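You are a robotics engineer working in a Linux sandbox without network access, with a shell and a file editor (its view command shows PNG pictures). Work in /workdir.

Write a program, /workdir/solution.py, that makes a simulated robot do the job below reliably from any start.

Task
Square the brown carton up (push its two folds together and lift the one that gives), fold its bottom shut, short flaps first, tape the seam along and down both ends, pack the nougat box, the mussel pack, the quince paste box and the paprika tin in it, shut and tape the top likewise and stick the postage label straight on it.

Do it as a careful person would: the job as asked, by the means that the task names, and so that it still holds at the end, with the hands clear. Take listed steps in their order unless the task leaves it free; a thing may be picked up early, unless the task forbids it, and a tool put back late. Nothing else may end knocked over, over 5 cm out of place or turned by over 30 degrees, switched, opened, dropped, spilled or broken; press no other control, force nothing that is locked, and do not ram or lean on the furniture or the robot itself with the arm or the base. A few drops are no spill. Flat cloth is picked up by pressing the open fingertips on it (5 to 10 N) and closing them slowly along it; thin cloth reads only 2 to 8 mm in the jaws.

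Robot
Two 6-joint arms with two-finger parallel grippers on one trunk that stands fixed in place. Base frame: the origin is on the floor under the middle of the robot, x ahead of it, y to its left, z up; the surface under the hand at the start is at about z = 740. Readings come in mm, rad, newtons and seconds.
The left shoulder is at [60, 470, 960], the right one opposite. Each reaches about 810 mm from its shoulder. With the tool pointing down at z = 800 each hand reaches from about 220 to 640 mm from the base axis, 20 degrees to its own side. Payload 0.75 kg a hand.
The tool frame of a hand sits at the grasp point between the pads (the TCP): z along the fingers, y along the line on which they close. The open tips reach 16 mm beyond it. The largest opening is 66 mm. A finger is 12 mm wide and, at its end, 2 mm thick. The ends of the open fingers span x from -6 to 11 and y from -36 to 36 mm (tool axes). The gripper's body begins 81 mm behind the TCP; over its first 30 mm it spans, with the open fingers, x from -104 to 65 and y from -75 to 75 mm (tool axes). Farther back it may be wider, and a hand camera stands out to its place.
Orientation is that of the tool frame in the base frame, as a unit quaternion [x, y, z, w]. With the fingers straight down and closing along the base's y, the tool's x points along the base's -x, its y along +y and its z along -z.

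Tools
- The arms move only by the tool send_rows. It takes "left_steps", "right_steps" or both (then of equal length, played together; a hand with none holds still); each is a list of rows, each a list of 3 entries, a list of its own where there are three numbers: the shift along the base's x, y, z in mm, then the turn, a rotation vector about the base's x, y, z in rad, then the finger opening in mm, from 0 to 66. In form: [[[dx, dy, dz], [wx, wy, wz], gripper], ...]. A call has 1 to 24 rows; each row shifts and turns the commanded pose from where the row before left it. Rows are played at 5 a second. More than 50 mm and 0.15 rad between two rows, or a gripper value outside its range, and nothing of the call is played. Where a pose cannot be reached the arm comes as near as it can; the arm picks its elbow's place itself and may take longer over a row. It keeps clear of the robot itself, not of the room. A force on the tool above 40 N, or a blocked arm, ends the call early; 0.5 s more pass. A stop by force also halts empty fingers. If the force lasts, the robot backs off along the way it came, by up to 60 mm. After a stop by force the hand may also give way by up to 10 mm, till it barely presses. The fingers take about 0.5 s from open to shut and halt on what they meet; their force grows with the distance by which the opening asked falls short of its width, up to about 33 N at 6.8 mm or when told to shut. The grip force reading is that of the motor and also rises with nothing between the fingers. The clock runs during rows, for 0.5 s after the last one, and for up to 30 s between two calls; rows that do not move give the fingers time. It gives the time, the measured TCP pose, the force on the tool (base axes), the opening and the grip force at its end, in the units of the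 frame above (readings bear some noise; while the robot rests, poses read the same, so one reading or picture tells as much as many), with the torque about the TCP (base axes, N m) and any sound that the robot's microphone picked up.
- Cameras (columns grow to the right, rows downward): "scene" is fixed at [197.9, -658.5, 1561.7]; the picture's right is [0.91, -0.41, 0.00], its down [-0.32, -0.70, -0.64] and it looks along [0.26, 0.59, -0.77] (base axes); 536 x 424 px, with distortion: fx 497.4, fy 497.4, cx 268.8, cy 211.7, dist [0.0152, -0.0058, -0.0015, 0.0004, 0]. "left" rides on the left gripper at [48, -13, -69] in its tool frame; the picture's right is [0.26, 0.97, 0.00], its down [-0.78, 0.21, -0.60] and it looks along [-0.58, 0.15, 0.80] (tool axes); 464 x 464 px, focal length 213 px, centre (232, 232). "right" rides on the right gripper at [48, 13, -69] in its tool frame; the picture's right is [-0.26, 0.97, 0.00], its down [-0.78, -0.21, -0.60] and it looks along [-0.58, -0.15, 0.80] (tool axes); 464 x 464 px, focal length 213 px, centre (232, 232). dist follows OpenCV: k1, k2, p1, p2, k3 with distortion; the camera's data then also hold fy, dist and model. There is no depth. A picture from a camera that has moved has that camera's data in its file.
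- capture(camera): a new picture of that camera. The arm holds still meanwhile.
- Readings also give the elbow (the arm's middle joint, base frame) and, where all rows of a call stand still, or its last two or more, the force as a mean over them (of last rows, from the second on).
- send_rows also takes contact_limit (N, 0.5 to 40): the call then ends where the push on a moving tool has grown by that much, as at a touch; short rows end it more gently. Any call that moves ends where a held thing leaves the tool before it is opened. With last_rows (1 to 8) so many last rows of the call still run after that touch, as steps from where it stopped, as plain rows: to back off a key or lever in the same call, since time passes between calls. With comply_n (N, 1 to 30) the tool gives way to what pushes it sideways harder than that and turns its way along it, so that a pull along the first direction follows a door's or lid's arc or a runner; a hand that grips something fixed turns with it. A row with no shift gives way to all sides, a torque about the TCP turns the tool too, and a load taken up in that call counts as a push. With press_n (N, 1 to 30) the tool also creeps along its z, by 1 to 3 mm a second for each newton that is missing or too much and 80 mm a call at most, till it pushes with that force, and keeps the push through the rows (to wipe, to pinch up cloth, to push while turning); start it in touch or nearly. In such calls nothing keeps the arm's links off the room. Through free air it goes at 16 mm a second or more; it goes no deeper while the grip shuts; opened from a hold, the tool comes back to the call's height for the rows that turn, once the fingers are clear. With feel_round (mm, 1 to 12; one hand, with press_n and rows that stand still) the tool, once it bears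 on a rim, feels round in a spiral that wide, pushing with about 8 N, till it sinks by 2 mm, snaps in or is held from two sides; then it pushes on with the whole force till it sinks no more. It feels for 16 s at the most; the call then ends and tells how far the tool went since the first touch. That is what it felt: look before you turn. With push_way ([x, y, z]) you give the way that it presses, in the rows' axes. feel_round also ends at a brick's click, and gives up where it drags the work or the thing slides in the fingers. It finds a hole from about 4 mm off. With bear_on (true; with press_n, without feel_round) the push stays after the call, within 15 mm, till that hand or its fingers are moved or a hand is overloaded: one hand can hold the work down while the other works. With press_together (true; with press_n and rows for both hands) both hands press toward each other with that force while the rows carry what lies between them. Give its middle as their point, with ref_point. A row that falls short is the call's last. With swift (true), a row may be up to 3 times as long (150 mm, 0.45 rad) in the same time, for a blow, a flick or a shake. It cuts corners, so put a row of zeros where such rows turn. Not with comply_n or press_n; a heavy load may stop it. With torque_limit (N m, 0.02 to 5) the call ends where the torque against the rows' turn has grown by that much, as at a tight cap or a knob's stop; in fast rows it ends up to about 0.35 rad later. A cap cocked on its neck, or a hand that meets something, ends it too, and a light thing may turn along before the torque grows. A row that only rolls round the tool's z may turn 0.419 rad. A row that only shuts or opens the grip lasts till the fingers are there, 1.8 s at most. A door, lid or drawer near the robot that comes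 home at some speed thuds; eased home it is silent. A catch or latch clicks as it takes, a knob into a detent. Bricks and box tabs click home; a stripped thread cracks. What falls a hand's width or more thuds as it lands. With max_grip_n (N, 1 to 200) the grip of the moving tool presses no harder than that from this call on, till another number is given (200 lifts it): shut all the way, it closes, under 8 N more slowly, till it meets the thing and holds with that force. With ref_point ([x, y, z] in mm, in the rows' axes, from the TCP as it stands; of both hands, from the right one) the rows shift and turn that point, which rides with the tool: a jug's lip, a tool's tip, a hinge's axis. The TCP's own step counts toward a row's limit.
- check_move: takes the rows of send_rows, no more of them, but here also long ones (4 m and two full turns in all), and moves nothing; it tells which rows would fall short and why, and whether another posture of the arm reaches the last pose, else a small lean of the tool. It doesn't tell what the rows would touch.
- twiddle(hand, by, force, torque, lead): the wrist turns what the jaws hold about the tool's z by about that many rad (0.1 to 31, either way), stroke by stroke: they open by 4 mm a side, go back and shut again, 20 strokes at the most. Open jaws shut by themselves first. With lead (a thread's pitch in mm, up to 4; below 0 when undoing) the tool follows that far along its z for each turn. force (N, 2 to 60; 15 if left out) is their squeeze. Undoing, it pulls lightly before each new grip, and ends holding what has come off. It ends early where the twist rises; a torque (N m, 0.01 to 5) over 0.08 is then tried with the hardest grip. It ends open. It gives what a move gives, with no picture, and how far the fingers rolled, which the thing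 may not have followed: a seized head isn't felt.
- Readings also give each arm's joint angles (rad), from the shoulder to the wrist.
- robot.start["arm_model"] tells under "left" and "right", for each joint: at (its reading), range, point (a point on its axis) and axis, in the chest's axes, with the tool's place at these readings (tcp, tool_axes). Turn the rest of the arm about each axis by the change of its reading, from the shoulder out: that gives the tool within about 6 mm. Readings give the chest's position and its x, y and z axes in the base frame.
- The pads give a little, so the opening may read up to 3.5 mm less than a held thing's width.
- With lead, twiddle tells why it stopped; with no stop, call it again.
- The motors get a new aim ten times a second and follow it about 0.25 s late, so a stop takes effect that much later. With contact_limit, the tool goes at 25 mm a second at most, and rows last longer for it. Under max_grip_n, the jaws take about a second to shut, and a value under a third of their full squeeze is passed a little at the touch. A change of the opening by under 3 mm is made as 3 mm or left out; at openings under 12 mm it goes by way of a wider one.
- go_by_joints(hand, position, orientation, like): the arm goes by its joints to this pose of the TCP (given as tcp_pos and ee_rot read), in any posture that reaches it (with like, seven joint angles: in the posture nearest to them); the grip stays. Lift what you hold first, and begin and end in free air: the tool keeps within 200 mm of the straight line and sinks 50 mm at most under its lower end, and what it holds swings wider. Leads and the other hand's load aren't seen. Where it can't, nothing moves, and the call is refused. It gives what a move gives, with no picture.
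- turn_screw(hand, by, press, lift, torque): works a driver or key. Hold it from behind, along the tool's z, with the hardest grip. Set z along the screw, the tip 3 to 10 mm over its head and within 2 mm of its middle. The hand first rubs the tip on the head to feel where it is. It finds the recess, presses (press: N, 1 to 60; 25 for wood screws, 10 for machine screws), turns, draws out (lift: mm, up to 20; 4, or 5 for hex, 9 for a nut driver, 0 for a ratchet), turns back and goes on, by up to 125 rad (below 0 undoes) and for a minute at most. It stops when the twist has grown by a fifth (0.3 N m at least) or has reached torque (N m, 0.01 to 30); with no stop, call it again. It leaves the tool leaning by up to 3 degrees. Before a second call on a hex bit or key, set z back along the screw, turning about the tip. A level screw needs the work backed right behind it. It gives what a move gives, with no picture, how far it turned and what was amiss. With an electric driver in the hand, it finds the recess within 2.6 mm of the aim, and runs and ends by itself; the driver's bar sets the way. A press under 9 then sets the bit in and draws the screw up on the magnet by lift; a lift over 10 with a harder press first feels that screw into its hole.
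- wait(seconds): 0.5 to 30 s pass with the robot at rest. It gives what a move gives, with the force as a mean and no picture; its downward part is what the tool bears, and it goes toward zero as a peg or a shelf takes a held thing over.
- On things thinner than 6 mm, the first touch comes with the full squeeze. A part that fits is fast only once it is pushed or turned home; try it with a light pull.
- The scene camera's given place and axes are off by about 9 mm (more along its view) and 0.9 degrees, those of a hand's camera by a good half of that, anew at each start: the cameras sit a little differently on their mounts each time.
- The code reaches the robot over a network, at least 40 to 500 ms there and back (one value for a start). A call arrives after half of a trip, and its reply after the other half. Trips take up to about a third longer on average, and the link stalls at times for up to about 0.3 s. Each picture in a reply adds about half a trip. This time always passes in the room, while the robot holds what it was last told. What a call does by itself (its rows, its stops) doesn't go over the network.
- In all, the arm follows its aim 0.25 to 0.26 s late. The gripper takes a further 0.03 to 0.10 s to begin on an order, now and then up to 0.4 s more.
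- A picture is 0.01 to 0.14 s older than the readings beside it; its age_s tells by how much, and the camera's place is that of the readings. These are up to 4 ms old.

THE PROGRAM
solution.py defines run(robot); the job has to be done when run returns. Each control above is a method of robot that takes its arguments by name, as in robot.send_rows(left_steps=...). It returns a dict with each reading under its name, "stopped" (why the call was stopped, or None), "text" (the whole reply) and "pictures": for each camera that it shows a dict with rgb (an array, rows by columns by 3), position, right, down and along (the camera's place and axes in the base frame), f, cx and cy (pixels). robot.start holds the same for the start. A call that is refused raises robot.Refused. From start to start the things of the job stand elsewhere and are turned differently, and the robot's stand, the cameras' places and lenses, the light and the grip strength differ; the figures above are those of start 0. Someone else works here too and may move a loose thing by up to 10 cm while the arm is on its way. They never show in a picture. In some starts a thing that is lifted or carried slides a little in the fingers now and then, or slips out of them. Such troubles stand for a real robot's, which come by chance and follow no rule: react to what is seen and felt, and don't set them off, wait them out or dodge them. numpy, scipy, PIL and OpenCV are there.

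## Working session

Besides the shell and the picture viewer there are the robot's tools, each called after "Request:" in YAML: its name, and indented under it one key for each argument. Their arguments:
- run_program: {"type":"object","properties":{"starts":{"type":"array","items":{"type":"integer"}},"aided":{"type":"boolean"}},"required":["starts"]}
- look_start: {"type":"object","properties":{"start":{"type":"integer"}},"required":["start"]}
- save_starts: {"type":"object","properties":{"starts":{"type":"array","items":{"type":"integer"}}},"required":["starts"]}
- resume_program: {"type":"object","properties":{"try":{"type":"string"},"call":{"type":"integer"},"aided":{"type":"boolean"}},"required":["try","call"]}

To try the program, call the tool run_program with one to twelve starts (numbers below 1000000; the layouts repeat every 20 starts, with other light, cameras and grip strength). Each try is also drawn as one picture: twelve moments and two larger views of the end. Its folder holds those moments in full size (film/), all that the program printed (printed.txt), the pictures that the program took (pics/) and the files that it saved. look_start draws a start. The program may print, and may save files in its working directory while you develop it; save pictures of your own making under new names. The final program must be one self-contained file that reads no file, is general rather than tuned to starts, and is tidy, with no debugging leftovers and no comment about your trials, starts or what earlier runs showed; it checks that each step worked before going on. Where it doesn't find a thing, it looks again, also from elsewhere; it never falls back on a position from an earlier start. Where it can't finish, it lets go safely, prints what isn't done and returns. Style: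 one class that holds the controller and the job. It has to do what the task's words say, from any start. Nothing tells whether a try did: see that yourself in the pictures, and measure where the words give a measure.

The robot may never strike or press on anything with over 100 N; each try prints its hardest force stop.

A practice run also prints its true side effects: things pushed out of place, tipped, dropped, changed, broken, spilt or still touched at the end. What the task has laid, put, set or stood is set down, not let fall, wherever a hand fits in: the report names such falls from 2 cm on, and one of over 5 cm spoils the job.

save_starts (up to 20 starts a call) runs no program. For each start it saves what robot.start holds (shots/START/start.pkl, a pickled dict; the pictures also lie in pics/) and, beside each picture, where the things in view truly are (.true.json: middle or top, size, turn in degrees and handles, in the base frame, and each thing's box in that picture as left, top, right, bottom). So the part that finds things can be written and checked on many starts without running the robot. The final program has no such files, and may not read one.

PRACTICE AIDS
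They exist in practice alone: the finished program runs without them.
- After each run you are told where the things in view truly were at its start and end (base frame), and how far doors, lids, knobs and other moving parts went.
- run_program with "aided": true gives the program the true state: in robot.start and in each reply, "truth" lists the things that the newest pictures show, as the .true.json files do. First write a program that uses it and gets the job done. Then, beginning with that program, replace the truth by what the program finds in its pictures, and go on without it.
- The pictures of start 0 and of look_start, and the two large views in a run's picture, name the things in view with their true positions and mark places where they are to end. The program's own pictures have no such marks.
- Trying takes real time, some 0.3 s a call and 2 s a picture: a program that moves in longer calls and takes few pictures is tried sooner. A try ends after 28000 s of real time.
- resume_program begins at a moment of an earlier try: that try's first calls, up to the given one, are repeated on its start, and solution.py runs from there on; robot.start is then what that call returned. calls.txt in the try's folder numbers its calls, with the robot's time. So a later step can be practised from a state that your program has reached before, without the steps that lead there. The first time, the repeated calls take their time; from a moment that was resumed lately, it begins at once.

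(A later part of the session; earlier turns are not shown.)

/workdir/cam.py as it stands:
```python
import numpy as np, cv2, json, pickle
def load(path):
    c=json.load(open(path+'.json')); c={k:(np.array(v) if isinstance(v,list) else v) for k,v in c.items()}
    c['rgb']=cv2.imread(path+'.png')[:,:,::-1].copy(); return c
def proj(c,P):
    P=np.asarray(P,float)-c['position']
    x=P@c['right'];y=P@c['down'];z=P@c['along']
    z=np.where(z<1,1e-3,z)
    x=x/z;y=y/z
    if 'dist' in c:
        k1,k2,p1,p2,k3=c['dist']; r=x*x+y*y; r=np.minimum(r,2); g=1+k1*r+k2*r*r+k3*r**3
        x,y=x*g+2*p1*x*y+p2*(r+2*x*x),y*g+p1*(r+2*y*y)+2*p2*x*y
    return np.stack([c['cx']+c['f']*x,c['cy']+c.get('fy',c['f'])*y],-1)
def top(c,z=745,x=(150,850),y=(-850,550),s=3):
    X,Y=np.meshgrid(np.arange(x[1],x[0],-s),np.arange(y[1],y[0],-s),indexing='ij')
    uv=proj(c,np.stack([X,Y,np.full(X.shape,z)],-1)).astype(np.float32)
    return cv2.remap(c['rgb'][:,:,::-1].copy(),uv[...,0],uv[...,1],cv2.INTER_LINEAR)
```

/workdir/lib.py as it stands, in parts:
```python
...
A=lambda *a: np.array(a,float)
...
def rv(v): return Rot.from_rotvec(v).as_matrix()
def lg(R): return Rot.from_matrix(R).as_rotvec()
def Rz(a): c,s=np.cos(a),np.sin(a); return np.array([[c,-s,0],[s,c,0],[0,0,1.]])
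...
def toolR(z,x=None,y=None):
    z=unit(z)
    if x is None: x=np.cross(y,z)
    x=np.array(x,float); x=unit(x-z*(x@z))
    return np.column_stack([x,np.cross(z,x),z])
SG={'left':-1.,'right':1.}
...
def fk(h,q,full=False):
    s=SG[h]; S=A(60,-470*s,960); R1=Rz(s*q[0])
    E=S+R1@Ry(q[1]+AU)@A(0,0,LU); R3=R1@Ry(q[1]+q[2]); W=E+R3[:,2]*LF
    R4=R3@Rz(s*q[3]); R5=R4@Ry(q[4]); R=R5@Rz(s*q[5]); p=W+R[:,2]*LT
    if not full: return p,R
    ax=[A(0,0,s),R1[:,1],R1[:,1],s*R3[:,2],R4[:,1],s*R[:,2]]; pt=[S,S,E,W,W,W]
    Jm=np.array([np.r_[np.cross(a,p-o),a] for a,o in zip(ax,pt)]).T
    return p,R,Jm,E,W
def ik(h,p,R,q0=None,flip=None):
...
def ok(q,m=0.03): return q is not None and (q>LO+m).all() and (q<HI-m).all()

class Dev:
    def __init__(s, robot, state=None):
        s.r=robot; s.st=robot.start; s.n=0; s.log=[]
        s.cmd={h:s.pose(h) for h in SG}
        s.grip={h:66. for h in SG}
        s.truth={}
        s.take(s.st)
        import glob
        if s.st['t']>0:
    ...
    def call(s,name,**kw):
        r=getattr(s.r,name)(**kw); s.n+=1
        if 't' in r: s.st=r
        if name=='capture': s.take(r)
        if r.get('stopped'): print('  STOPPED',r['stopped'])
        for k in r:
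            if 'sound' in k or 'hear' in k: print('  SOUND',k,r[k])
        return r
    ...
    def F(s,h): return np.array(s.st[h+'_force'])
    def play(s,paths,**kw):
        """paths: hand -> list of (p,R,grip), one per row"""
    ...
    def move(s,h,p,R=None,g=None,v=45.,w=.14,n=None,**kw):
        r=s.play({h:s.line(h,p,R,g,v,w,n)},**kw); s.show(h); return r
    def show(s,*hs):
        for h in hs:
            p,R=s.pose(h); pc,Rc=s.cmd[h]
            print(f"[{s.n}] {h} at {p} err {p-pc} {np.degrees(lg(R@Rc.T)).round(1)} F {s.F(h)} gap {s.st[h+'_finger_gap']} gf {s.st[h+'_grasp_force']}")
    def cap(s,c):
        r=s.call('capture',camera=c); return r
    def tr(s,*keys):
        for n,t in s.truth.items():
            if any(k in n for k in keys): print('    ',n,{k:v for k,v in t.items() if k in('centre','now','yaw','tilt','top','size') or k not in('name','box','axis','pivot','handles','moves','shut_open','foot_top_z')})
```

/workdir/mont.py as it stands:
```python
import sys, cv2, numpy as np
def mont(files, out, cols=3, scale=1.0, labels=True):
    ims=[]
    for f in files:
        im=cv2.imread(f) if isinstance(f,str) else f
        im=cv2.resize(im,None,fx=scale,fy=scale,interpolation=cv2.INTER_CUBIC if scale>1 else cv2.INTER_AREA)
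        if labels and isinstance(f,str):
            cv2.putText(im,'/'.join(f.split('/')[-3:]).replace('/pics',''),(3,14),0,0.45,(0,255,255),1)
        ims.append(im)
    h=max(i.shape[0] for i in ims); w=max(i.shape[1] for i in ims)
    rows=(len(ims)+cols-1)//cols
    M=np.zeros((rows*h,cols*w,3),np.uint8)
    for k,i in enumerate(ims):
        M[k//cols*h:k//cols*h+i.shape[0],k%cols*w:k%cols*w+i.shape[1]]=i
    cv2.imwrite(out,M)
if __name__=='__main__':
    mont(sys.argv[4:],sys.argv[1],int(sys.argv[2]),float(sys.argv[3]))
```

View /workdir/v/a.png

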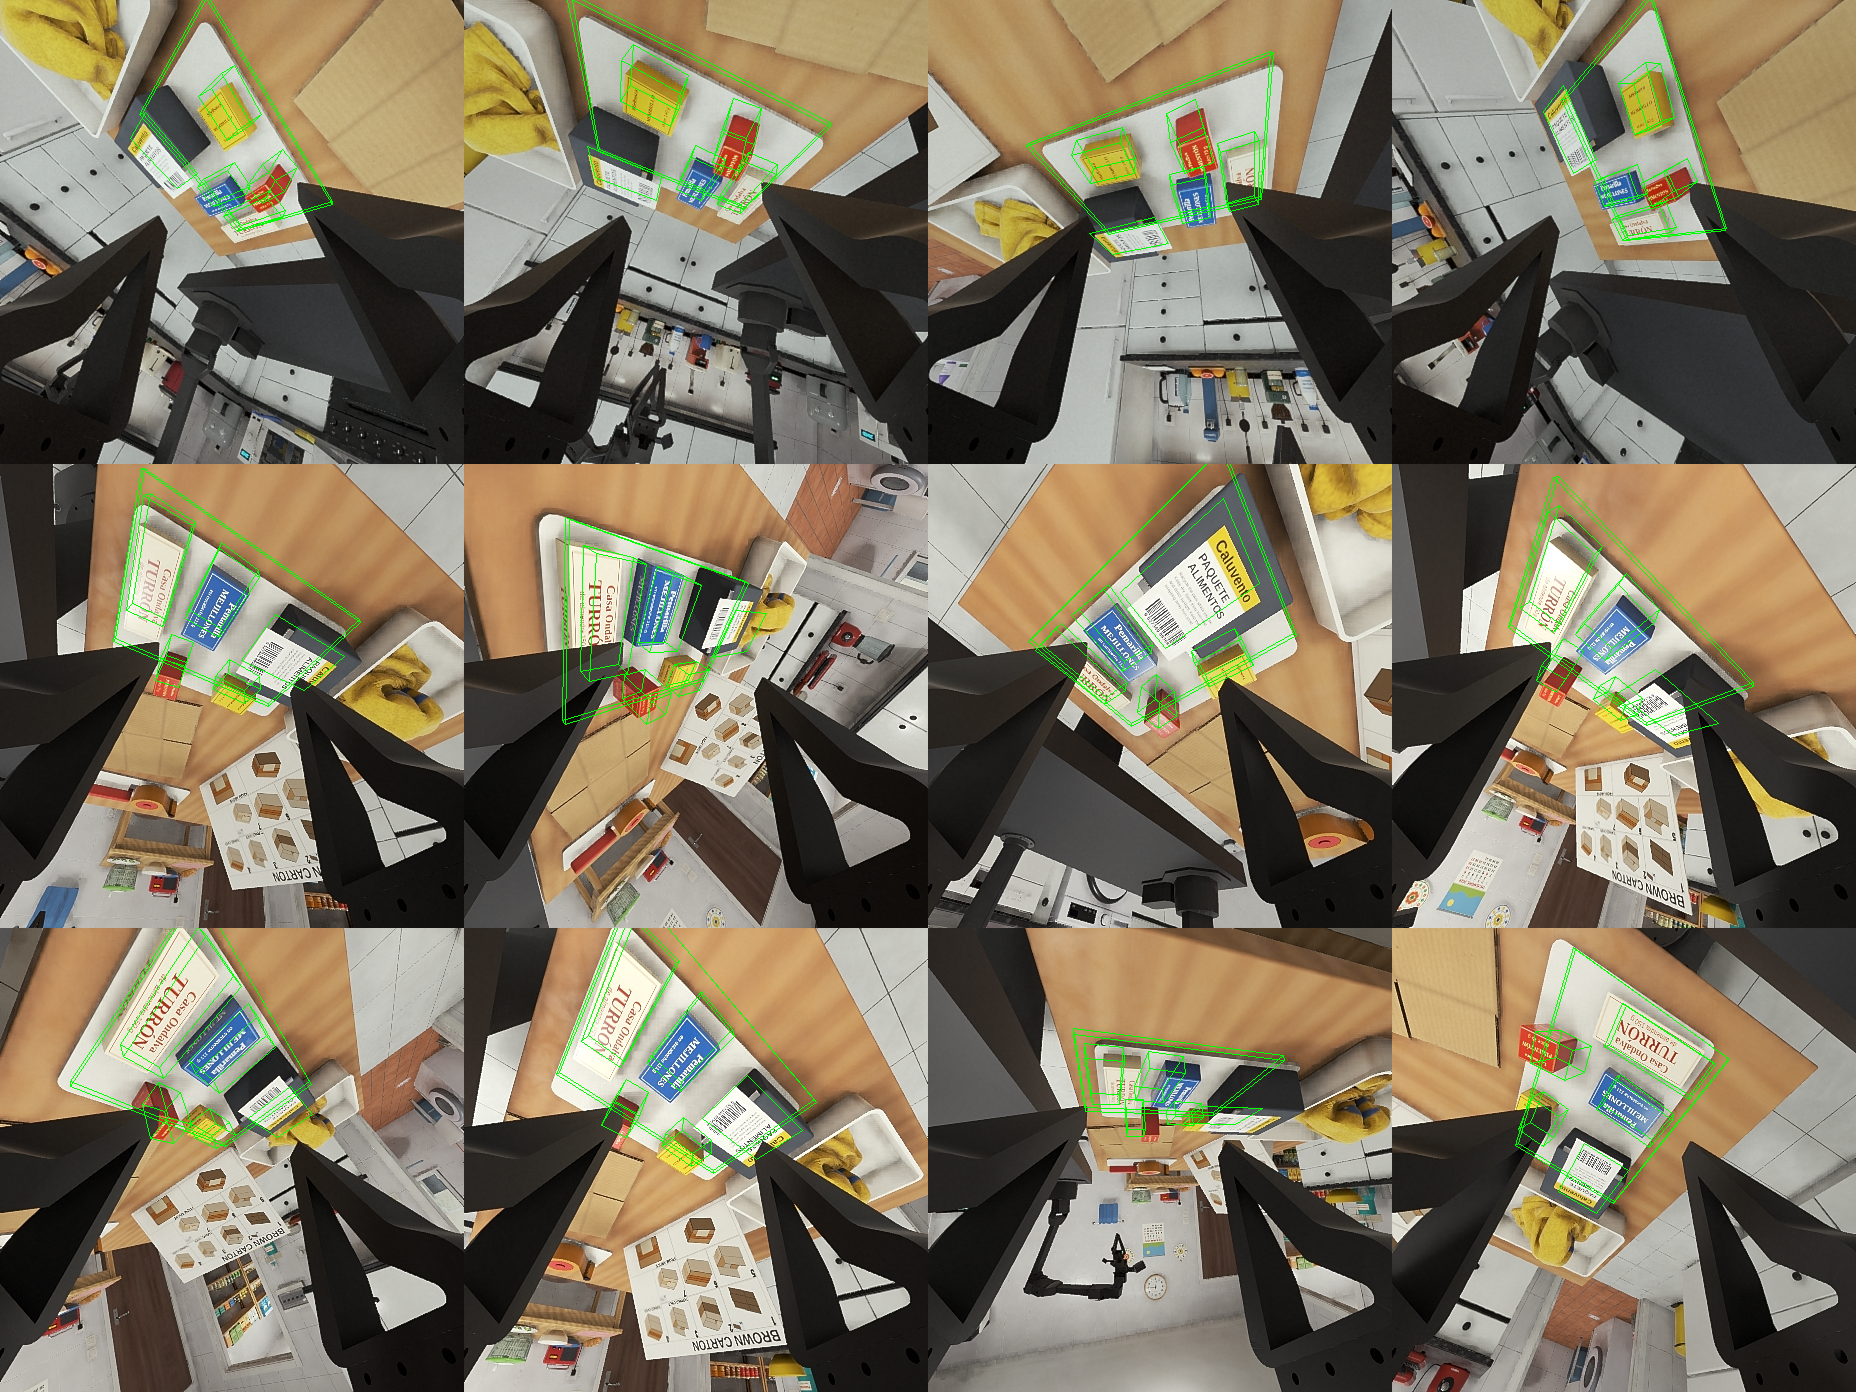

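```bash
cd /workdir; cat > an2.py <<'E'
from lib import *
from cam import proj
from mont import mont
from scipy.optimize import least_squares
from scipy.ndimage import map_coordinates
import itertools
def pert(c,Rt,pt,x):
    dR=Rt@rv(x[3:])@Rt.T
    c2=dict(c); c2['position']=pt+x[:3]+dR@(c['position']-pt)
    for k in('right','down','along'): c2[k]=dR@c[k]
    return c2
def box(t): return np.array(t['centre'],float),Rz(np.radians(t['yaw'])),np.array(t['size'],float)/2
def hidden(eye,P,boxes):
    H=np.zeros(len(P),bool)
    for c,R,s in boxes:
        o=(eye-c)@R; d=(P-eye)@R; d[np.abs(d)<1e-9]=1e-9; s=np.maximum(s-.7,.01)
        a=(-s-o)/d; b=(s-o)/d; t0=np.minimum(a,b).max(1); t1=np.maximum(a,b).min(1)
        H|=(t0<t1)&(t0<.995)&(t1>0)
    return H
def samples(b,eye,step=8,inset=3,toponly=False):
    c,R,s=b; P=[];T=[]
    for ax in range(3):
        for u,v in itertools.product((-1,1),repeat=2):
            o=np.zeros(3); o[(ax+1)%3]=u; o[(ax+2)%3]=v
            if toponly and o[2]!=1: continue
            if s[ax]<inset: continue
            for t in np.arange(-s[ax]+inset,s[ax]-inset,step):
                p=o*s; p[ax]=t; P.append(c+R@p); T.append(R[:,ax])
    return np.array(P),np.array(T)
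out={}; ims=[]
for s in (4,8,28):
    D=pickle.load(open(f'runs/004_start{s}/cal.pkl','rb'))
    TT={}
    for d in D:
        for t in d['truth']: TT[t['name']]=t
    for d in D:
        h=d['h']; c=d['pic']; pt=np.array(d['st'][h+'_tcp_pos']); Rt=Rot.from_quat(d['st'][h+'_ee_rot']).as_matrix()
        names=('nougat box','mussel pack','quince paste box','paprika tin','postage label','parcel board','tape gun board')
        B=[box(TT[n]) for n in names]; eye=c['position']
        S=[samples(b,eye,5 if 'board' not in n else 8,3 if 'board' not in n else 22,'board' in n or 'label' in n) for b,n in zip(B,names)]
        P=np.vstack([x[0] for x in S]); T=np.vstack([x[1] for x in S])
        v=~hidden(eye,P,B+[box(TT['label feeder']),box(TT['red tape gun'])])&((P-eye)@c['along']>40); P=P[v];T=T[v]
        lab=cv2.GaussianBlur(cv2.cvtColor(c['rgb'],cv2.COLOR_RGB2LAB).astype(np.float32)*np.float32([.6,1.5,1.5]),(0,0),.8)
        gx=cv2.Sobel(lab,cv2.CV_32F,1,0)/8; gy=cv2.Sobel(lab,cv2.CV_32F,0,1)/8
        fing=cv2.dilate((cv2.blur(c['rgb'].max(2),(3,3))<48).astype(np.uint8),np.ones((7,7)))
        def grad(uv,n):
            m=uv.astype(np.float32)
            a=cv2.remap(gx,m[...,0],m[...,1],cv2.INTER_LINEAR); b=cv2.remap(gy,m[...,0],m[...,1],cv2.INTER_LINEAR)
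            g=np.linalg.norm(a*n[...,:1]+b*n[...,1:],axis=-1); t=np.linalg.norm(a*n[...,1:]-b*n[...,:1],axis=-1)
            return np.maximum(g-t,0)*(cv2.remap(fing,m[...,0],m[...,1],cv2.INTER_NEAREST,borderValue=1)==0)
        def un(x):
            c2=pert(c,Rt,pt,x); uv=proj(c2,P); t=proj(c2,P+T)-uv; t/=np.linalg.norm(t,axis=1)[:,None]+1e-9
            return uv,t[:,::-1]*[1,-1]
        def refine(x):
            for Rr in (10,7,5,3,2,2):
                uv,n=un(x); k=np.arange(-Rr,Rr+.1,.25)
                g=grad(uv[:,None]+n[:,None]*k[None,:,None],n[:,None]); i=(g*np.exp(-(k/Rr)**2)).argmax(1); gm=g[np.arange(len(g)),i]; w=np.minimum(gm,8)/8*(gm>2)
                tg=uv+n*k[i][:,None]
                x=least_squares(lambda x:np.r_[((proj(pert(c,Rt,pt,x),P)-tg)*n).sum(1)*w,x[:3]/10,x[3:]*5],x,loss='cauchy',f_scale=max(Rr/4,.6),x_scale=[5]*3+[.02]*3,max_nfev=8).x
            uv,n=un(x); return x,np.minimum(grad(uv[:,None],n[:,None]),8).sum()/8
        cand=[]
        for a in itertools.product(np.radians(np.arange(-7,7.1,1.)),np.radians(np.arange(-7,7.1,1.)),np.radians([-4,-2,0,2,4])):
            x=np.r_[0,0,0,a]; uv,n=un(x); cand.append((np.minimum(grad(uv[:,None],n[:,None]),8).sum(),x))
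        cand.sort(key=lambda a:-a[0])
        x,sc=max((refine(a[1]) for a in cand[:4]),key=lambda a:a[1])
        uv,n=un(x); ins=((uv>0)&(uv<463)).all(1); ins[ins]&=fing[uv[ins,1].astype(int),uv[ins,0].astype(int)]==0
        if sc<120 or sc/ins.sum()<.6: continue
        print(s,h[0],int(sc),round(sc/ins.sum(),2),'dp',x[:3].round(0),'tool',np.degrees(x[3:]).round(1),'base',np.degrees(Rt@x[3:]).round(1),'q',d['qc'].round(1))
        out.setdefault((s,h),[]).append((d,x))
pickle.dump(out,open('v/camfit.pkl','wb'))
E
time python3 an2.py | awk 'NR<=48'
```

```text
4 r 310 0.71 dp [ -7. -10.  -3.] tool [ 1.   3.9 -0.1] base [-3.7  1.4  0.6] q [-0.2 -0.8  2.6  0.7  1.3 -1.3]
4 r 447 0.89 dp [-0.  3. -2.] tool [-1.8  3.2 -1.2] base [-3.  -2.3 -0.4] q [ 0.8  0.4  1.2  0.3  1.  -2. ]
4 r 235 0.82 dp [ 2. -2.  3.] tool [-1.4  4.  -0.6] base [-3.6 -2.4 -0.1] q [ 0.6 -0.2  1.9  0.2  1.2 -2. ]
4 r 462 0.88 dp [-3.  0. -3.] tool [-0.   3.2 -1.5] base [-2.7 -2.3  0.2] q [ 0.9  0.4  1.3  0.3  0.9 -1.5]
4 r 431 0.86 dp [-1. -4.  0.] tool [ 0.3  4.  -0.2] base [-3.7 -1.7 -0.1] q [ 0.4 -0.1  1.8  0.2  1.3 -1.6]
4 r 415 0.82 dp [-5.  1. -2.] tool [ 3.   2.  -0.6] base [-2.2 -2.9 -0.4] q [ 1.   0.6  1.   0.1  1.3 -0.6]
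4 r 361 0.85 dp [ 2. -4.  4.] tool [-2.3  0.9 -2.5] base [-3.  -1.2  1.4] q [ 0.5 -0.2  2.4  0.6  0.6 -2.8]
4 r 460 0.86 dp [-1.  5.  1.] tool [-1.   1.7 -2.5] base [-2.  -2.3  0.7] q [ 0.9  0.2  1.6  0.1  0.6 -2. ]
4 r 362 0.87 dp [1. 1. 3.] tool [ 3.7  0.3 -0.4] base [-2.  -3.2  0.5] q [ 0.9 -0.   1.8 -0.   1.3 -0.1]
4 r 425 0.85 dp [-9.  7.  5.] tool [ 3.5 -0.5 -0.1] base [ 0.4 -3.5  0.4] q [ 1.5  0.8  0.8 -0.7  1.5 -0. ]
4 r 166 0.83 dp [-3. 10.  1.] tool [ 2.7 -3.1  0.2] base [-1.8 -3.7 -0.3] q [ 1.1 -0.   1.7  0.   1.4  0.8]
4 r 389 0.85 dp [-6. -2. -8.] tool [ 0.4  3.9 -0.5] base [-3.5 -1.8 -0.1] q [ 0.7  0.7  1.   0.6  1.2 -1.4]
4 r 448 0.88 dp [5. 1. 6.] tool [2.6 2.7 0.1] base [-2.5 -2.9 -0.2] q [ 0.9 -0.   1.6 -0.   1.5 -0.8]
4 r 428 0.86 dp [-5.  2. -0.] tool [ 2.2  1.1 -1.7] base [-1.4 -2.6  0.4] q [ 1.1  0.3  1.4 -0.   0.9 -0.5]
4 r 191 0.8 dp [-3.  9.  1.] tool [ 1.6 -3.5 -0.9] base [-0.9 -3.8  0.6] q [ 1.2  0.   1.8 -0.1  1.2  1. ]
4 r 433 0.84 dp [-11.   4.  -1.] tool [ 2.7  0.1 -1.9] base [-2.7 -1.3  1.4] q [0.9 0.1 2.  1.1 0.6 0.1]
4 l 500 0.9 dp [ 2.  9. -0.] tool [-0.5  3.3  1.3] base [ 3.3  0.2 -1.2] q [ 0.5 -0.1  1.9  0.1  1.2 -0.9]
4 l 474 0.85 dp [ 8.  0. 11.] tool [-2.7 -1.2  1.7] base [ 0.7 -2.7 -1.9] q [ 1.6 -0.2  2.5 -1.   1.2  0.7]
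4 l 431 0.84 dp [5. 5. 3.] tool [2.9 2.7 0.4] base [ 4.  -0.3 -0.5] q [ 0.5  0.4  1.3  0.   1.4 -2. ]
4 l 457 0.86 dp [-3.  8. -3.] tool [0.8 3.3 1.3] base [ 2.5  1.4 -2.2] q [ 0.1 -0.   2.1  0.4  1.1 -1.2]
4 l 428 0.86 dp [8. 6. 7.] tool [-2.3 -0.8  2. ] base [ 1.6 -2.4 -1.3] q [ 1.3 -0.3  2.3 -0.7  1.   0.7]
4 l 465 0.85 dp [2. 9. 1.] tool [-1.6  2.9  1.4] base [ 3.4 -0.2 -1.1] q [ 0.6 -0.   1.9  0.1  1.2 -0.6]
4 l 479 0.91 dp [-4. -1. -4.] tool [4.1 0.3 0.9] base [ 0.9  2.6 -3.2] q [-0.6 -0.3  2.5  0.8  1.2 -2.6]
4 l 414 0.91 dp [3. 8. 0.] tool [-2.8 -0.6  1.4] base [ 2.9 -0.2 -1.3] q [ 0.7 -0.2  2.   0.2  1.2  0.9]
4 l 451 0.86 dp [-4.  4. -5.] tool [3.1 2.  0.8] base [ 2.2  2.  -2.3] q [-0.2  0.1  1.9  0.6  1.3 -2. ]
4 l 441 0.83 dp [6. 7. 2.] tool [1.4 3.2 1.3] base [ 3.4 -0.3 -1.3] q [ 0.6  0.2  1.8 -0.   1.2 -1.5]
4 l 505 0.9 dp [-6.  2. -6.] tool [3.5 1.8 0.8] base [ 1.4  2.7 -2.6] q [-0.5 -0.6  2.6  0.8  1.3 -2.1]
4 l 440 0.9 dp [-0.  1. -1.] tool [-1.3 -1.   2.8] base [ 2.6 -0.5 -1.8] q [ 0.8 -0.4  2.4  0.1  0.4  1.8]
4 l 418 0.86 dp [6. 5. 3.] tool [2.8 2.5 0.8] base [ 3.7 -0.1 -0.9] q [ 0.5  0.2  1.6  0.   1.3 -1.9]
4 l 488 0.94 dp [6. 3. 2.] tool [-0.9 -2.8  1.1] base [ 2.8 -1.4 -0.4] q [ 1.  -0.1  1.8 -0.   1.2  1.8]
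4 l 489 0.86 dp [9. 8. 5.] tool [-2.3  1.9  1.2] base [ 2.6 -1.9  0. ] q [ 1.1 -0.7  2.3 -0.4  1.3 -0.2]
4 l 482 0.88 dp [6. 7. 2.] tool [1.9 2.8 1. ] base [ 3.5 -0.5 -0.1] q [ 0.6 -0.2  1.8 -0.   1.3 -1.7]
8 r 363 0.86 dp [ 4.  3. -1.] tool [ 0.1  0.1 -1.6] base [-0.7 -0.2  1.4] q [ 1.1 -0.2  2.1 -0.4  1.   0.2]
8 r 454 0.89 dp [1. 4. 0.] tool [ 0.5  0.9 -1. ] base [-1.2 -0.4  0.8] q [ 0.8  0.1  1.7  0.5  0.7 -0.4]
8 r 199 0.95 dp [ 4. -3. -1.] tool [-0.5  0.4 -1.2] base [0.6 0.1 1.3] q [0.9 0.3 1.4 0.  1.4 1.2]
8 r 447 0.91 dp [ 2.  5. -2.] tool [-1.1  1.  -0.9] base [-1.5 -0.8  0.4] q [ 0.7  0.7  0.8  0.3  1.2 -2.1]
8 r 183 0.91 dp [1. 3. 1.] tool [-0.3 -0.1 -0.9] base [-0.2 -0.2  0.9] q [ 1.2  0.5  1.2 -0.3  1.4  2. ]
8 r 440 0.87 dp [ 1.  6. -1.] tool [ 0.6 -0.4 -1. ] base [-0.8 -0.7  0.6] q [1.  0.5 1.4 0.4 0.6 1.2]
8 r 287 0.91 dp [1. 3. 2.] tool [-1.   1.4 -0.9] base [-1.7 -0.7  0.7] q [ 0.4  0.2  1.5  0.2  1.3 -2.1]
8 r 457 0.88 dp [ 1.  4. -2.] tool [-0.6  1.3 -0.8] base [-1.5 -0.6  0.5] q [ 0.8  0.6  1.   0.4  1.1 -1.5]
8 r 435 0.89 dp [-1.  3.  1.] tool [-0.1  1.6 -0.6] base [-1.5 -0.6  0.5] q [ 0.3  0.3  1.3  0.2  1.5 -1.7]
8 r 442 0.91 dp [ 2.  4. -3.] tool [-1.1  0.6 -1.3] base [-1.4 -0.8  0.7] q [ 0.8  0.8  0.8  0.1  1.  -2.1]
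8 r 416 0.89 dp [0. 3. 2.] tool [ 0.4  1.4 -0.8] base [-1.4 -0.2  0.8] q [ 0.7  0.3  1.4 -0.   1.4 -0.7]
8 r 469 0.9 dp [ 1.  5. -2.] tool [-1.   0.7 -1.4] base [-1.5 -1.   0.5] q [ 0.8  0.4  1.4  0.2  0.7 -2.1]
8 r 251 0.92 dp [6. 0. 6.] tool [ 0.1  1.6 -1.5] base [-1.4  0.6  1.6] q [ 0.7  0.3  1.4 -0.   1.4 -0.4]
8 r 435 0.85 dp [-0.  5. -3.] tool [ 0.5  0.5 -1.4] base [-1.3 -0.5  0.8] q [ 1.4  0.8  0.7 -0.7  1.5 -0.1]
8 r 332 0.94 dp [6. 1. 5.] tool [ 0.2  1.3 -1.5] base [-1.2  0.5  1.4] q [ 0.8  0.2  1.5 -0.   1.4 -0.2]
8 r 438 0.87 dp [ 2.  4. -1.] tool [-0.1  1.  -1.2] base [-1.2 -0.3  0.9] q [ 1.   0.4  1.2  0.1  1.  -0.6]
real	0m35.205s
user	0m34.170s
sys	0m0.342s
```

```bash
cd /workdir; cat > an3.py <<'E'
from lib import *
from scipy.optimize import least_squares
out=pickle.load(open('v/camfit.pkl','rb'))
def gtau(h,q):
    p,R,Jm,E,W=fk(h,q,True); S=A(60,-470*SG[h],960)
    ms=[(1.2,(S+E)/2,2),(1.0,(E+W)/2,4),(.9,W+R[:,2]*70,6)]
    pt=[S,S,E,W,W,W]; t=np.zeros(6)
    for m,c,n in ms:
        for j in range(n): t[j]+=Jm[3:,j]@np.cross((c-pt[j])/1000,A(0,0,-9.81*m))
    return t
for (s,h),L in out.items():
    Q=[np.array(d['st'][h+'_joint angles'])[[0,1,3,4,5,6]] for d,x in L]; G=[gtau(h,q) for q in Q]
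    Sg=[np.tanh((d['qc']-d['q0'])/.03) for d,x in L]
    def res(y,mode):
        r=[]
        for (d,x),q,g,sg in zip(L,Q,G,Sg):
            pt=np.array(d['st'][h+'_tcp_pos']); Rt=Rot.from_quat(d['st'][h+'_ee_rot']).as_matrix()
            cam=Rt.T@(d['pic']['position']-pt)
            Rtrue=Rt@rv(x[3:]); ctrue=pt+x[:3]+Rtrue@cam
            dq=y[:6].copy()
            if mode>=1: dq+=y[12:18]*g
            if mode>=2: dq+=y[18:24]*sg
            p,R=fk(h,q+dq); c=p+R@(cam+y[6:9]); R=R@rv(y[9:12])
            r.append(np.r_[c-ctrue,np.degrees(lg(R@Rtrue.T))*4])
        return np.r_[np.concatenate(r),y[:6]/.05,y[6:9]/4,y[9:12]/.01,y[12:18]/.02,y[18:24]/.01]
    for mode in (0,1,2):
        r=least_squares(res,np.zeros(24),args=(mode,),loss='soft_l1',f_scale=2,x_scale=[.01]*6+[3]*3+[.01]*15); y=r.x
        e=res(y,mode)[:-24].reshape(-1,6)
        print(s,h[0],len(L),'m',mode,'rms mm',e[:,:3].std(0).round(1),'deg',(e[:,3:].std(0)/4).round(2),'dq',np.degrees(y[:6]).round(1),'cam',y[6:9].round(1),np.degrees(y[9:12]).round(1),*(['g',np.degrees(y[12:18]).round(2)]*(mode>0)),*(['bl',np.degrees(y[18:]).round(2)]*(mode>1)))
E
python3 an3.py
```

```text
4 r 16 m 0 rms mm [2.4 1.8 1.9] deg [0.35 0.27 0.26] dq [ 1.8  0.8 -0.7 -4.1 -0.6  2.3] cam [ 2.8  2.9 -4.8] [-0.2  0.2  0.1]
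4 r 16 m 1 rms mm [2.4 1.8 1.9] deg [0.34 0.27 0.26] dq [ 1.8  0.6  0.7 -4.1 -0.6  2.3] cam [ 2.9  2.9 -4.6] [-0.2  0.3  0.1] g [ 0.    0.03 -0.34 -0.28  0.89  0.  ]
4 r 16 m 2 rms mm [2.2 1.8 1.7] deg [0.37 0.25 0.23] dq [ 1.9  0.2 -1.  -4.2 -0.7  2.5] cam [ 3.   2.9 -4.8] [-0.2  0.3  0.1] g [-0.    0.09  0.04 -0.27  1.67  0.  ] bl [-0.04 -0.13  0.14 -0.07  0.11 -0.18]
4 l 16 m 0 rms mm [1.6 1.8 1.4] deg [0.15 0.25 0.31] dq [ 0.6  0.3 -0.8 -3.   1.8  0.3] cam [2.2 2.7 0.7] [ 0.2  0.1 -0. ]
4 l 16 m 1 rms mm [1.7 1.6 1.1] deg [0.18 0.25 0.27] dq [ 0.6  0.6  1.2 -3.1  1.8  0.3] cam [2.3 2.7 0.9] [ 0.3  0.1 -0. ] g [-0.   -0.05 -0.5  -0.52  0.59  0.  ]
4 l 16 m 2 rms mm [1.4 1.4 1. ] deg [0.18 0.25 0.29] dq [ 0.6  0.6  0.8 -3.1  1.7  0.3] cam [2.3 2.5 0.4] [ 0.3  0.1 -0. ] g [-0.   -0.04 -0.4  -0.79  0.78  0.  ] bl [-0.13  0.06  0.12 -0.05  0.02 -0.08]
8 r 16 m 0 rms mm [2.3 2.2 2.6] deg [0.36 0.31 0.46] dq [ 0.3  0.7 -1.  -0.8  0.6 -0.5] cam [-1.8 -1.2 -0.2] [-0.3  0.5 -0. ]
8 r 16 m 1 rms mm [2.2 2.  2.6] deg [0.33 0.29 0.48] dq [ 0.3 -0.2 -1.7 -0.8  0.7 -0.5] cam [-1.9 -1.4  0.3] [-0.3  0.6 -0. ] g [ 0.    0.09  0.17  0.33 -0.44  0.  ]
8 r 16 m 2 rms mm [2.1 2.  2.2] deg [0.35 0.3  0.48] dq [ 0.3  0.1  1.  -0.9  0.8 -0.5] cam [-1.9 -1.2  0.2] [-0.3  0.5 -0. ] g [ 0.    0.05 -0.49  0.35 -0.83  0.  ] bl [-0.03  0.19  0.05 -0.03 -0.07 -0.15]
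8 l 16 m 0 rms mm [1.5 2.1 3.2] deg [0.64 0.48 0.38] dq [-1.8  0.1 -1.   2.9  2.3 -1.9] cam [2.4 1.3 2. ] [ 0.4 -0.1 -0. ]
8 l 16 m 1 rms mm [1.5 1.4 3.1] deg [0.67 0.49 0.31] dq [-1.8 -0.3  4.3  2.8  2.5 -1.8] cam [2.7 1.8 3.1] [ 0.5 -0.1 -0.1] g [ 0.    0.08 -1.41 -0.25  2.86  0.  ]
8 l 16 m 2 rms mm [1.6 1.5 3. ] deg [0.64 0.47 0.32] dq [-1.7 -0.2  4.8  2.8  2.5 -1.8] cam [2.7 2.1 2.6] [ 0.4 -0.1 -0.1] g [ 0.    0.06 -1.53 -0.41  3.05 -0.  ] bl [-0.11  0.   -0.11 -0.09  0.06 -0.1 ]
28 r 16 m 0 rms mm [1.8 2.  1.7] deg [0.28 0.2  0.34] dq [ 0.2  0.4 -0.7 -0.7  0.3 -1.1] cam [-0.8 -5.5 -0.5] [-0.2  0.1  0. ]
28 r 16 m 1 rms mm [1.8 1.8 1.7] deg [0.25 0.18 0.35] dq [ 0.2 -0.2 -0.  -0.7  0.2 -1.1] cam [-0.8 -5.6 -0.2] [-0.2  0.2  0. ] g [-0.    0.06 -0.15  0.11  0.33  0.  ]
28 r 16 m 2 rms mm [1.7 1.8 1.5] deg [0.25 0.18 0.36] dq [ 0.2  0.1  2.7 -0.7  0.2 -1.1] cam [-0.8 -5.5 -0.8] [-0.3  0.1  0. ] g [-0.    0.03 -0.81  0.1   0.02 -0.  ] bl [-0.05  0.16  0.06 -0.01 -0.07 -0.03]
28 l 16 m 0 rms mm [1.5 1.9 2.8] deg [0.58 0.46 0.36] dq [-1.7  0.  -0.6  2.8  2.1 -1.6] cam [ 1.5  2.  -9.4] [0.4 0.4 0. ]
28 l 16 m 1 rms mm [1.7 1.2 2.8] deg [0.49 0.5  0.31] dq [-1.7 -0.9  4.   2.8  2.4 -1.6] cam [ 1.8  2.3 -8.3] [0.4 0.3 0. ] g [ 0.    0.15 -1.23  0.1   3.    0.  ]
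28 l 16 m 2 rms mm [1.8 1.2 2.7] deg [0.45 0.49 0.31] dq [-1.7 -0.8  4.7  2.8  2.3 -1.6] cam [ 1.7  2.6 -8.8] [0.3 0.3 0. ] g [ 0.    0.13 -1.41 -0.07  3.33  0.  ] bl [-0.13 -0.   -0.13 -0.09  0.09 -0.11]
```

```bash
cd /workdir
python3 - <<'E'
import re
s=open('/workdir/lib.py').read()
s=s.replace("class Dev:","""_log=None
def say(*a):
    global _log
    if _log is None: _log=open('log.txt','w')
    print(*a,file=_log,flush=True)
class Dev:""")
s=s.replace('print(f"[{s.n}]','say(f"[{s.n}]').replace("print('    ',n,","say('    ',n,").replace("print('  STOPPED'","say('  STOPPED'").replace("print('  SOUND'","say('  SOUND'")
open('/workdir/lib.py','w').write(s)
E
cat > solution.py <<'E'
import sys; sys.path.insert(0,'/workdir')
from lib import *
DQ={'right':np.radians([1.8,.8,-.7,-4.1,-.6,2.3]),'left':np.radians([.6,.3,-.8,-3.0,1.8,.3])}
def run(robot):
    d=Dev(robot); rng=np.random.default_rng(1); out=[]
    def goj(h,q):
        p,R=fk(h,q); t=d.st['t']
        r=d.call('go_by_joints',hand=h,position=p.tolist(),orientation=Rot.from_matrix(R).as_quat().tolist(),like=np.insert(q,2,0).tolist())
        d.cmd[h]=(p,R); say('goj',h,round(d.st['t']-t,1),((d.q(h)-q)*1000).round(0)); d.show(h)
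    def gt(h,p,R): goj(h,ik(h,A(*p),R)-DQ[h])
    D=toolR([0,0,-1],[-1,0,0])
    gt('left',[300,400,1000],D)
    h='right'
    gt(h,[350,-300,950],D)
    for k in range(36):
        q0=ik(h,*d.cmd[h],d.q(h))
        while 1:
            q=q0+rng.normal(0,1,6)*rng.choice([.03,.1,.3]); p,R=fk(h,q)
            if ok(q,.2) and 900<p[2]<1100 and 150<p[0]<520 and p[1]<50 and R[2,2]<-.3 and q[4]>.3 and q[2]>.5: break
        n=int(np.abs(q-q0).max()/.04)+1
        d.play({h:[fk(h,q0+(q-q0)*i/n)+(None,) for i in range(1,n+1)]}); q1=d.q(h)
        if k%4==0: d.call('wait',seconds=1)
        out.append((q0,q,q1,d.q(h),d.F(h),d.st[h+'_moment']))
    pickle.dump(out,open('fric.pkl','wb'))
    # gripper shape: right hand posed, left camera looks at it
    pics=[]
    gt('right',[330,-80,930],D)
    gt('left',[330,170,1000],toolR([0,-1,-.6],[0,0,1]))
    def shot():
        r=d.cap('left'); pics.append((r['pictures']['left'],d.q('left'),d.q('right'),d.st['right_finger_gap']))
    shot()
    gt('right',[330,-80,930],Rz(np.pi/2)@D); shot()
    d.move('right',None,g=0,n=4); shot()
    gt('right',[330,-80,930],D); shot()
    d.move('right',None,g=66,n=4)
    gt('right',[330,-80,930],Rz(-np.pi/2)@D); shot()
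    pickle.dump(pics,open('grip.pkl','wb'))
E
```

```text
(no output)
```

Request:
run_program:
  starts: [4]

```text
start 4: the program ran to its end; ended at 91 s after 59 calls; force stops 0; side effects: none; picture: runs/005_start4/film.png
truly, at the start (base frame, mm): brown carton middle [343.0, -103.0, 742.0], turned -78.0 degrees; nougat box middle [286.0, 214.0, 759.0], turned -87.0 degrees; brown carton inside top [302.0, -112.0, 816.0], turned -78.0 degrees; mussel pack middle [370.0, 230.0, 762.0], turned -92.0 degrees; quince paste box middle [472.0, 106.0, 766.0], turned -93.0 degrees; paprika tin middle [352.0, 105.0, 781.0], turned -83.0 degrees; postage label middle [485.0, 231.0, 823.0], turned -89.0 degrees; parcel board middle [411.0, 180.0, 744.0], turned -89.0 degrees; label feeder middle [511.0, 232.0, 785.0], turned -89.0 degrees; brown carton left bottom flap middle [257.0, -89.0, 748.0], turned to 0.0 degrees (shut 90.0, open 0.0); brown carton front bottom flap middle [260.0, -121.0, 742.0], turned to 0.0 degrees (shut 90.0, open 0.0); brown carton left top flap middle [416.0, -54.0, 748.0], turned to 0.0 degrees (shut 90.0, open 0.0); brown carton left wall middle [336.0, -71.0, 748.0], turned to 2.0 degrees (shut 90.0, open 0.0); brown carton back bottom flap middle [291.0, -263.0, 751.0], turned to 0.0 degrees (shut 90.0, open 0.0); brown carton front top flap middle [426.0, -85.0, 742.0], turned to 0.0 degrees (shut 90.0, open 0.0); brown carton back wall middle [374.0, -245.0, 751.0], turned to 178.0 degrees (shut 90.0, open 0.0)
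truly, at the end (base frame, mm): brown carton middle [343.0, -103.0, 742.0], turned -78.0 degrees; nougat box middle [286.0, 214.0, 759.0], turned -87.0 degrees; brown carton inside top [302.0, -112.0, 816.0], turned -78.0 degrees; mussel pack middle [370.0, 230.0, 762.0], turned -92.0 degrees; quince paste box middle [472.0, 106.0, 766.0], turned -93.0 degrees; paprika tin middle [352.0, 105.0, 781.0], turned -83.0 degrees; postage label middle [485.0, 231.0, 823.0], turned -89.0 degrees; brown carton left wall middle [336.0, -71.0, 748.0], turned to 2.0 degrees (shut 90.0, open 0.0); brown carton left bottom flap middle [257.0, -89.0, 748.0], turned to 0.0 degrees (shut 90.0, open 0.0); brown carton front bottom flap middle [260.0, -121.0, 742.0], turned to 0.0 degrees (shut 90.0, open 0.0); brown carton left top flap middle [416.0, -54.0, 748.0], turned to 0.0 degrees (shut 90.0, open 0.0); brown carton front top flap middle [426.0, -85.0, 742.0], turned to 0.0 degrees (shut 90.0, open 0.0); brown carton back wall middle [374.0, -245.0, 751.0], turned to 178.0 degrees (shut 90.0, open 0.0); brown carton back bottom flap middle [291.0, -263.0, 751.0], turned to 0.0 degrees (shut 90.0, open 0.0); brown carton back top flap middle [457.0, -227.0, 751.0], turned to 0.0 degrees (shut 90.0, open 0.0); parcel board middle [411.0, 180.0, 744.0], turned -89.0 degrees
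truly, parts that move: brown carton left bottom flap turns from 90 (shut) to 0 (open) degrees: 0 at the start, 0 to 0 on the way, 0 at the end; brown carton front bottom flap turns from 90 (shut) to 0 (open) degrees: 0 at the start, 0 to 0 on the way, 0 at the end; brown carton left top flap turns from 90 (shut) to 0 (open) degrees: 0 at the start, 0 to 0 on the way, 0 at the end; brown carton left wall turns from 90 (shut) to 0 (open) degrees: 2 at the start, 2 to 2 on the way, 2 at the end; brown carton back bottom flap turns from 90 (shut) to 0 (open) degrees: 0 at the start, 0 to 0 on the way, 0 at the end; brown carton front top flap turns from 90 (shut) to 0 (open) degrees: 0 at the start, 0 to 0 on the way, 0 at the end; brown carton back wall turns from 90 (shut) to 0 (open) degrees: 178 at the start, 178 to 178 on the way, 178 at the end; brown carton back top flap turns from 90 (shut) to 0 (open) degrees: 0 at the start, 0 to 0 on the way, 0 at the end
```

```bash
cd /workdir; grep goj runs/005_start4/log.txt; python3 - <<'E'
from lib import *
from cam import proj
from mont import mont
O=pickle.load(open('runs/005_start4/fric.pkl','rb'))
for q0,q,q1,q2,F,M in O[:26]: print(((q-q0)*1000).round(0),'e',((q1-q)*1000).round(0),((q2-q1)*1000).round(0) if np.abs(q2-q1).max()>.0015 else '',q[1:3].round(2))
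DQ={'right':np.radians([1.8,.8,-.7,-4.1,-.6,2.3]),'left':np.radians([.6,.3,-.8,-3.0,1.8,.3])}
ims=[]
for c,ql,qr,g in pickle.load(open('runs/005_start4/grip.pkl','rb')):
    p0,R0=fk('left',ql); p,R=fk('left',ql+DQ['left']); dR=R@rv(np.radians([.2,.1,0]))@R0.T
    c['position']=p+R@(R0.T@(c['position']-p0)+A(2.2,2.7,.7))
    for k in('right','down','along'): c[k]=dR@c[k]
    p,R=fk('right',qr+DQ['right'])
    # rectify on the vertical plane through the right TCP, 1 px = 0.4 mm
    X,Z=np.meshgrid(np.arange(-130,130,.4),np.arange(220,-40,-.4))
    uv=proj(c,p+np.stack([X,0*X,Z],-1)).astype(np.float32)
    im=cv2.remap((255*(c['rgb'][:,:,::-1]/255.)**.6).astype(np.uint8),uv[...,0],uv[...,1],cv2.INTER_CUBIC)
    for x in range(-120,130,20):
        for z in range(-20,220,20): cv2.circle(im,(int((x+130)/.4),int((220-z)/.4)),3 if x==0==z else 1,(0,0,255) if x and z else (0,255,0),-1)
    cv2.putText(im,f'toolx {R[:,0].round(1)} gap {g}',(5,15),0,.5,(0,255,255),1); ims.append(im)
mont(ims,'v/a.png',3)
E
```

```text
goj left 1.7 [  8.  29. -10.  -5.  10.   9.]
goj right 1.8 [ 4. 33. -7. -4.  7. -0.]
goj right 2.0 [-4.  5. 12. -4. -6. -7.]
goj left 2.3 [ -2.   2.  -6. -18.   3.   6.]
goj right 2.6 [-2.  9.  7.  0.  1.  4.]
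goj right 2.5 [-2. 10.  5.  1.  1. -5.]
goj right 2.1 [-2. 12.  5.  0. -1. -4.]
[ 10.  25.  10. -39.  27.  13.] e [-1.  7. -3.  1. -5. -0.] [ 2.  0.  2. -2.  4.  1.] [0.   1.98]
[-16. -48.  60.   4. -29. -78.] e [ 1. 32. -8.  2. 10.  1.]  [-0.05  2.04]
[  0.  -8.  39.  30. -81. -57.] e [-1. 32. -6. -2.  9.  1.]  [-0.05  2.08]
[ -17.  -42.   21.   22.  212. -111.] e [ 0. 29. -2. -1. -6.  7.]  [-0.1  2.1]
[  4. -51.  59.  89.  32. -82.] e [-3. 25. -2. -2. -3.  4.] [0. 0. 2. 1. 0. 0.] [-0.15  2.16]
[ 22. -15.  26. -32.  27.  -1.] e [-5. 24. -6.  5. -3. -2.]  [-0.16  2.19]
[ -31.    5.   27.  -98. -111.   20.] e [ 3. 17. -5.  4. 10. -8.]  [-0.16  2.21]
[ -47.   24.   76. -165.   25.  122.] e [  3.   0.  -8.   6.   1. -10.]  [-0.13  2.29]
[ -3. -13.  23.   6. -49. -36.] e [-1. 16. -6.  2.  7. -3.] [ 0.  0.  1.  0. -2.  0.] [-0.15  2.31]
[ 20. -19.  -0.  13.  14.  26.] e [-2. 28. -3. -2.  1. -4.]  [-0.17  2.31]
[  77.  -28.  -78.  317. -675.  -42.] e [-4. 31.  6. -9.  9.  3.]  [-0.19  2.23]
[-143.   33.  -65.   86.  -13.   67.] e [ 4.  4.  8. -4.  9. -8.]  [-0.16  2.17]
[ 37.  11. -26. -45.  53.  -3.] e [-6.  3. 11.  6.  2. -7.] [ 3.  2. -2. -5.  0.  2.] [-0.15  2.14]
[  4.  -6.  26.   1.   0. -21.] e [-3. 10. -5. -2.  1. 10.]  [-0.16  2.17]
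[ 14. -31.  20.  46. -46. -74.] e [-4. 29.  0. -4.  7.  5.]  [-0.19  2.19]
[ 255. -100. -125.   59.  -84.  -51.] e [-3. 29. 13. -2.  9.  1.]  [-0.29  2.06]
[-35.  53. -41.  28. -18. -84.] e [ 3.  3. 12. -1.  6. -0.] [-2.  1. -2.  2.  0. -1.] [-0.23  2.02]
[ -2.  15. -13.  -7.  13.   8.] e [ 3.  5. 10. -9.  2.  9.]  [-0.22  2.01]
[  7.  21.  20.  59.   6. -18.] e [-4.  2. -2. -7.  1.  6.]  [-0.2   2.03]
[ -13.   -7.   11.   -3.   17. -167.] e [ -3.  12.  -2.  10.   4. -10.]  [-0.2   2.04]
[ -93.  287.   88. -114.  -78.    9.] e [ 4.  4. -5. -7.  9.  9.] [ 0.  2.  2.  0. -2.  0.] [0.08 2.13]
[-351. -131.  -62. -100.   17.  -88.] e [ 4. 39.  8.  1.  0. -1.]  [-0.05  2.07]
[  75.  -32.  -14.  -66.  -53. -126.] e [-6. 34.  9.  3. 10.  2.]  [-0.08  2.05]
[-114.  -75.   36.   40.  -40. -202.] e [  2.  35.  -3.  10.   6. -12.]  [-0.16  2.09]
[ 13.   8. -42.  23. -21. -34.] e [-4. 26. 11. -2.  8. -2.] [ 0.  0. -2.  0.  0.  0.] [-0.15  2.05]
[ -5.   6. -48.  54. -18. -46.] e [  3.  20.  10. -14.   8.  13.]  [-0.14  2.  ]
```

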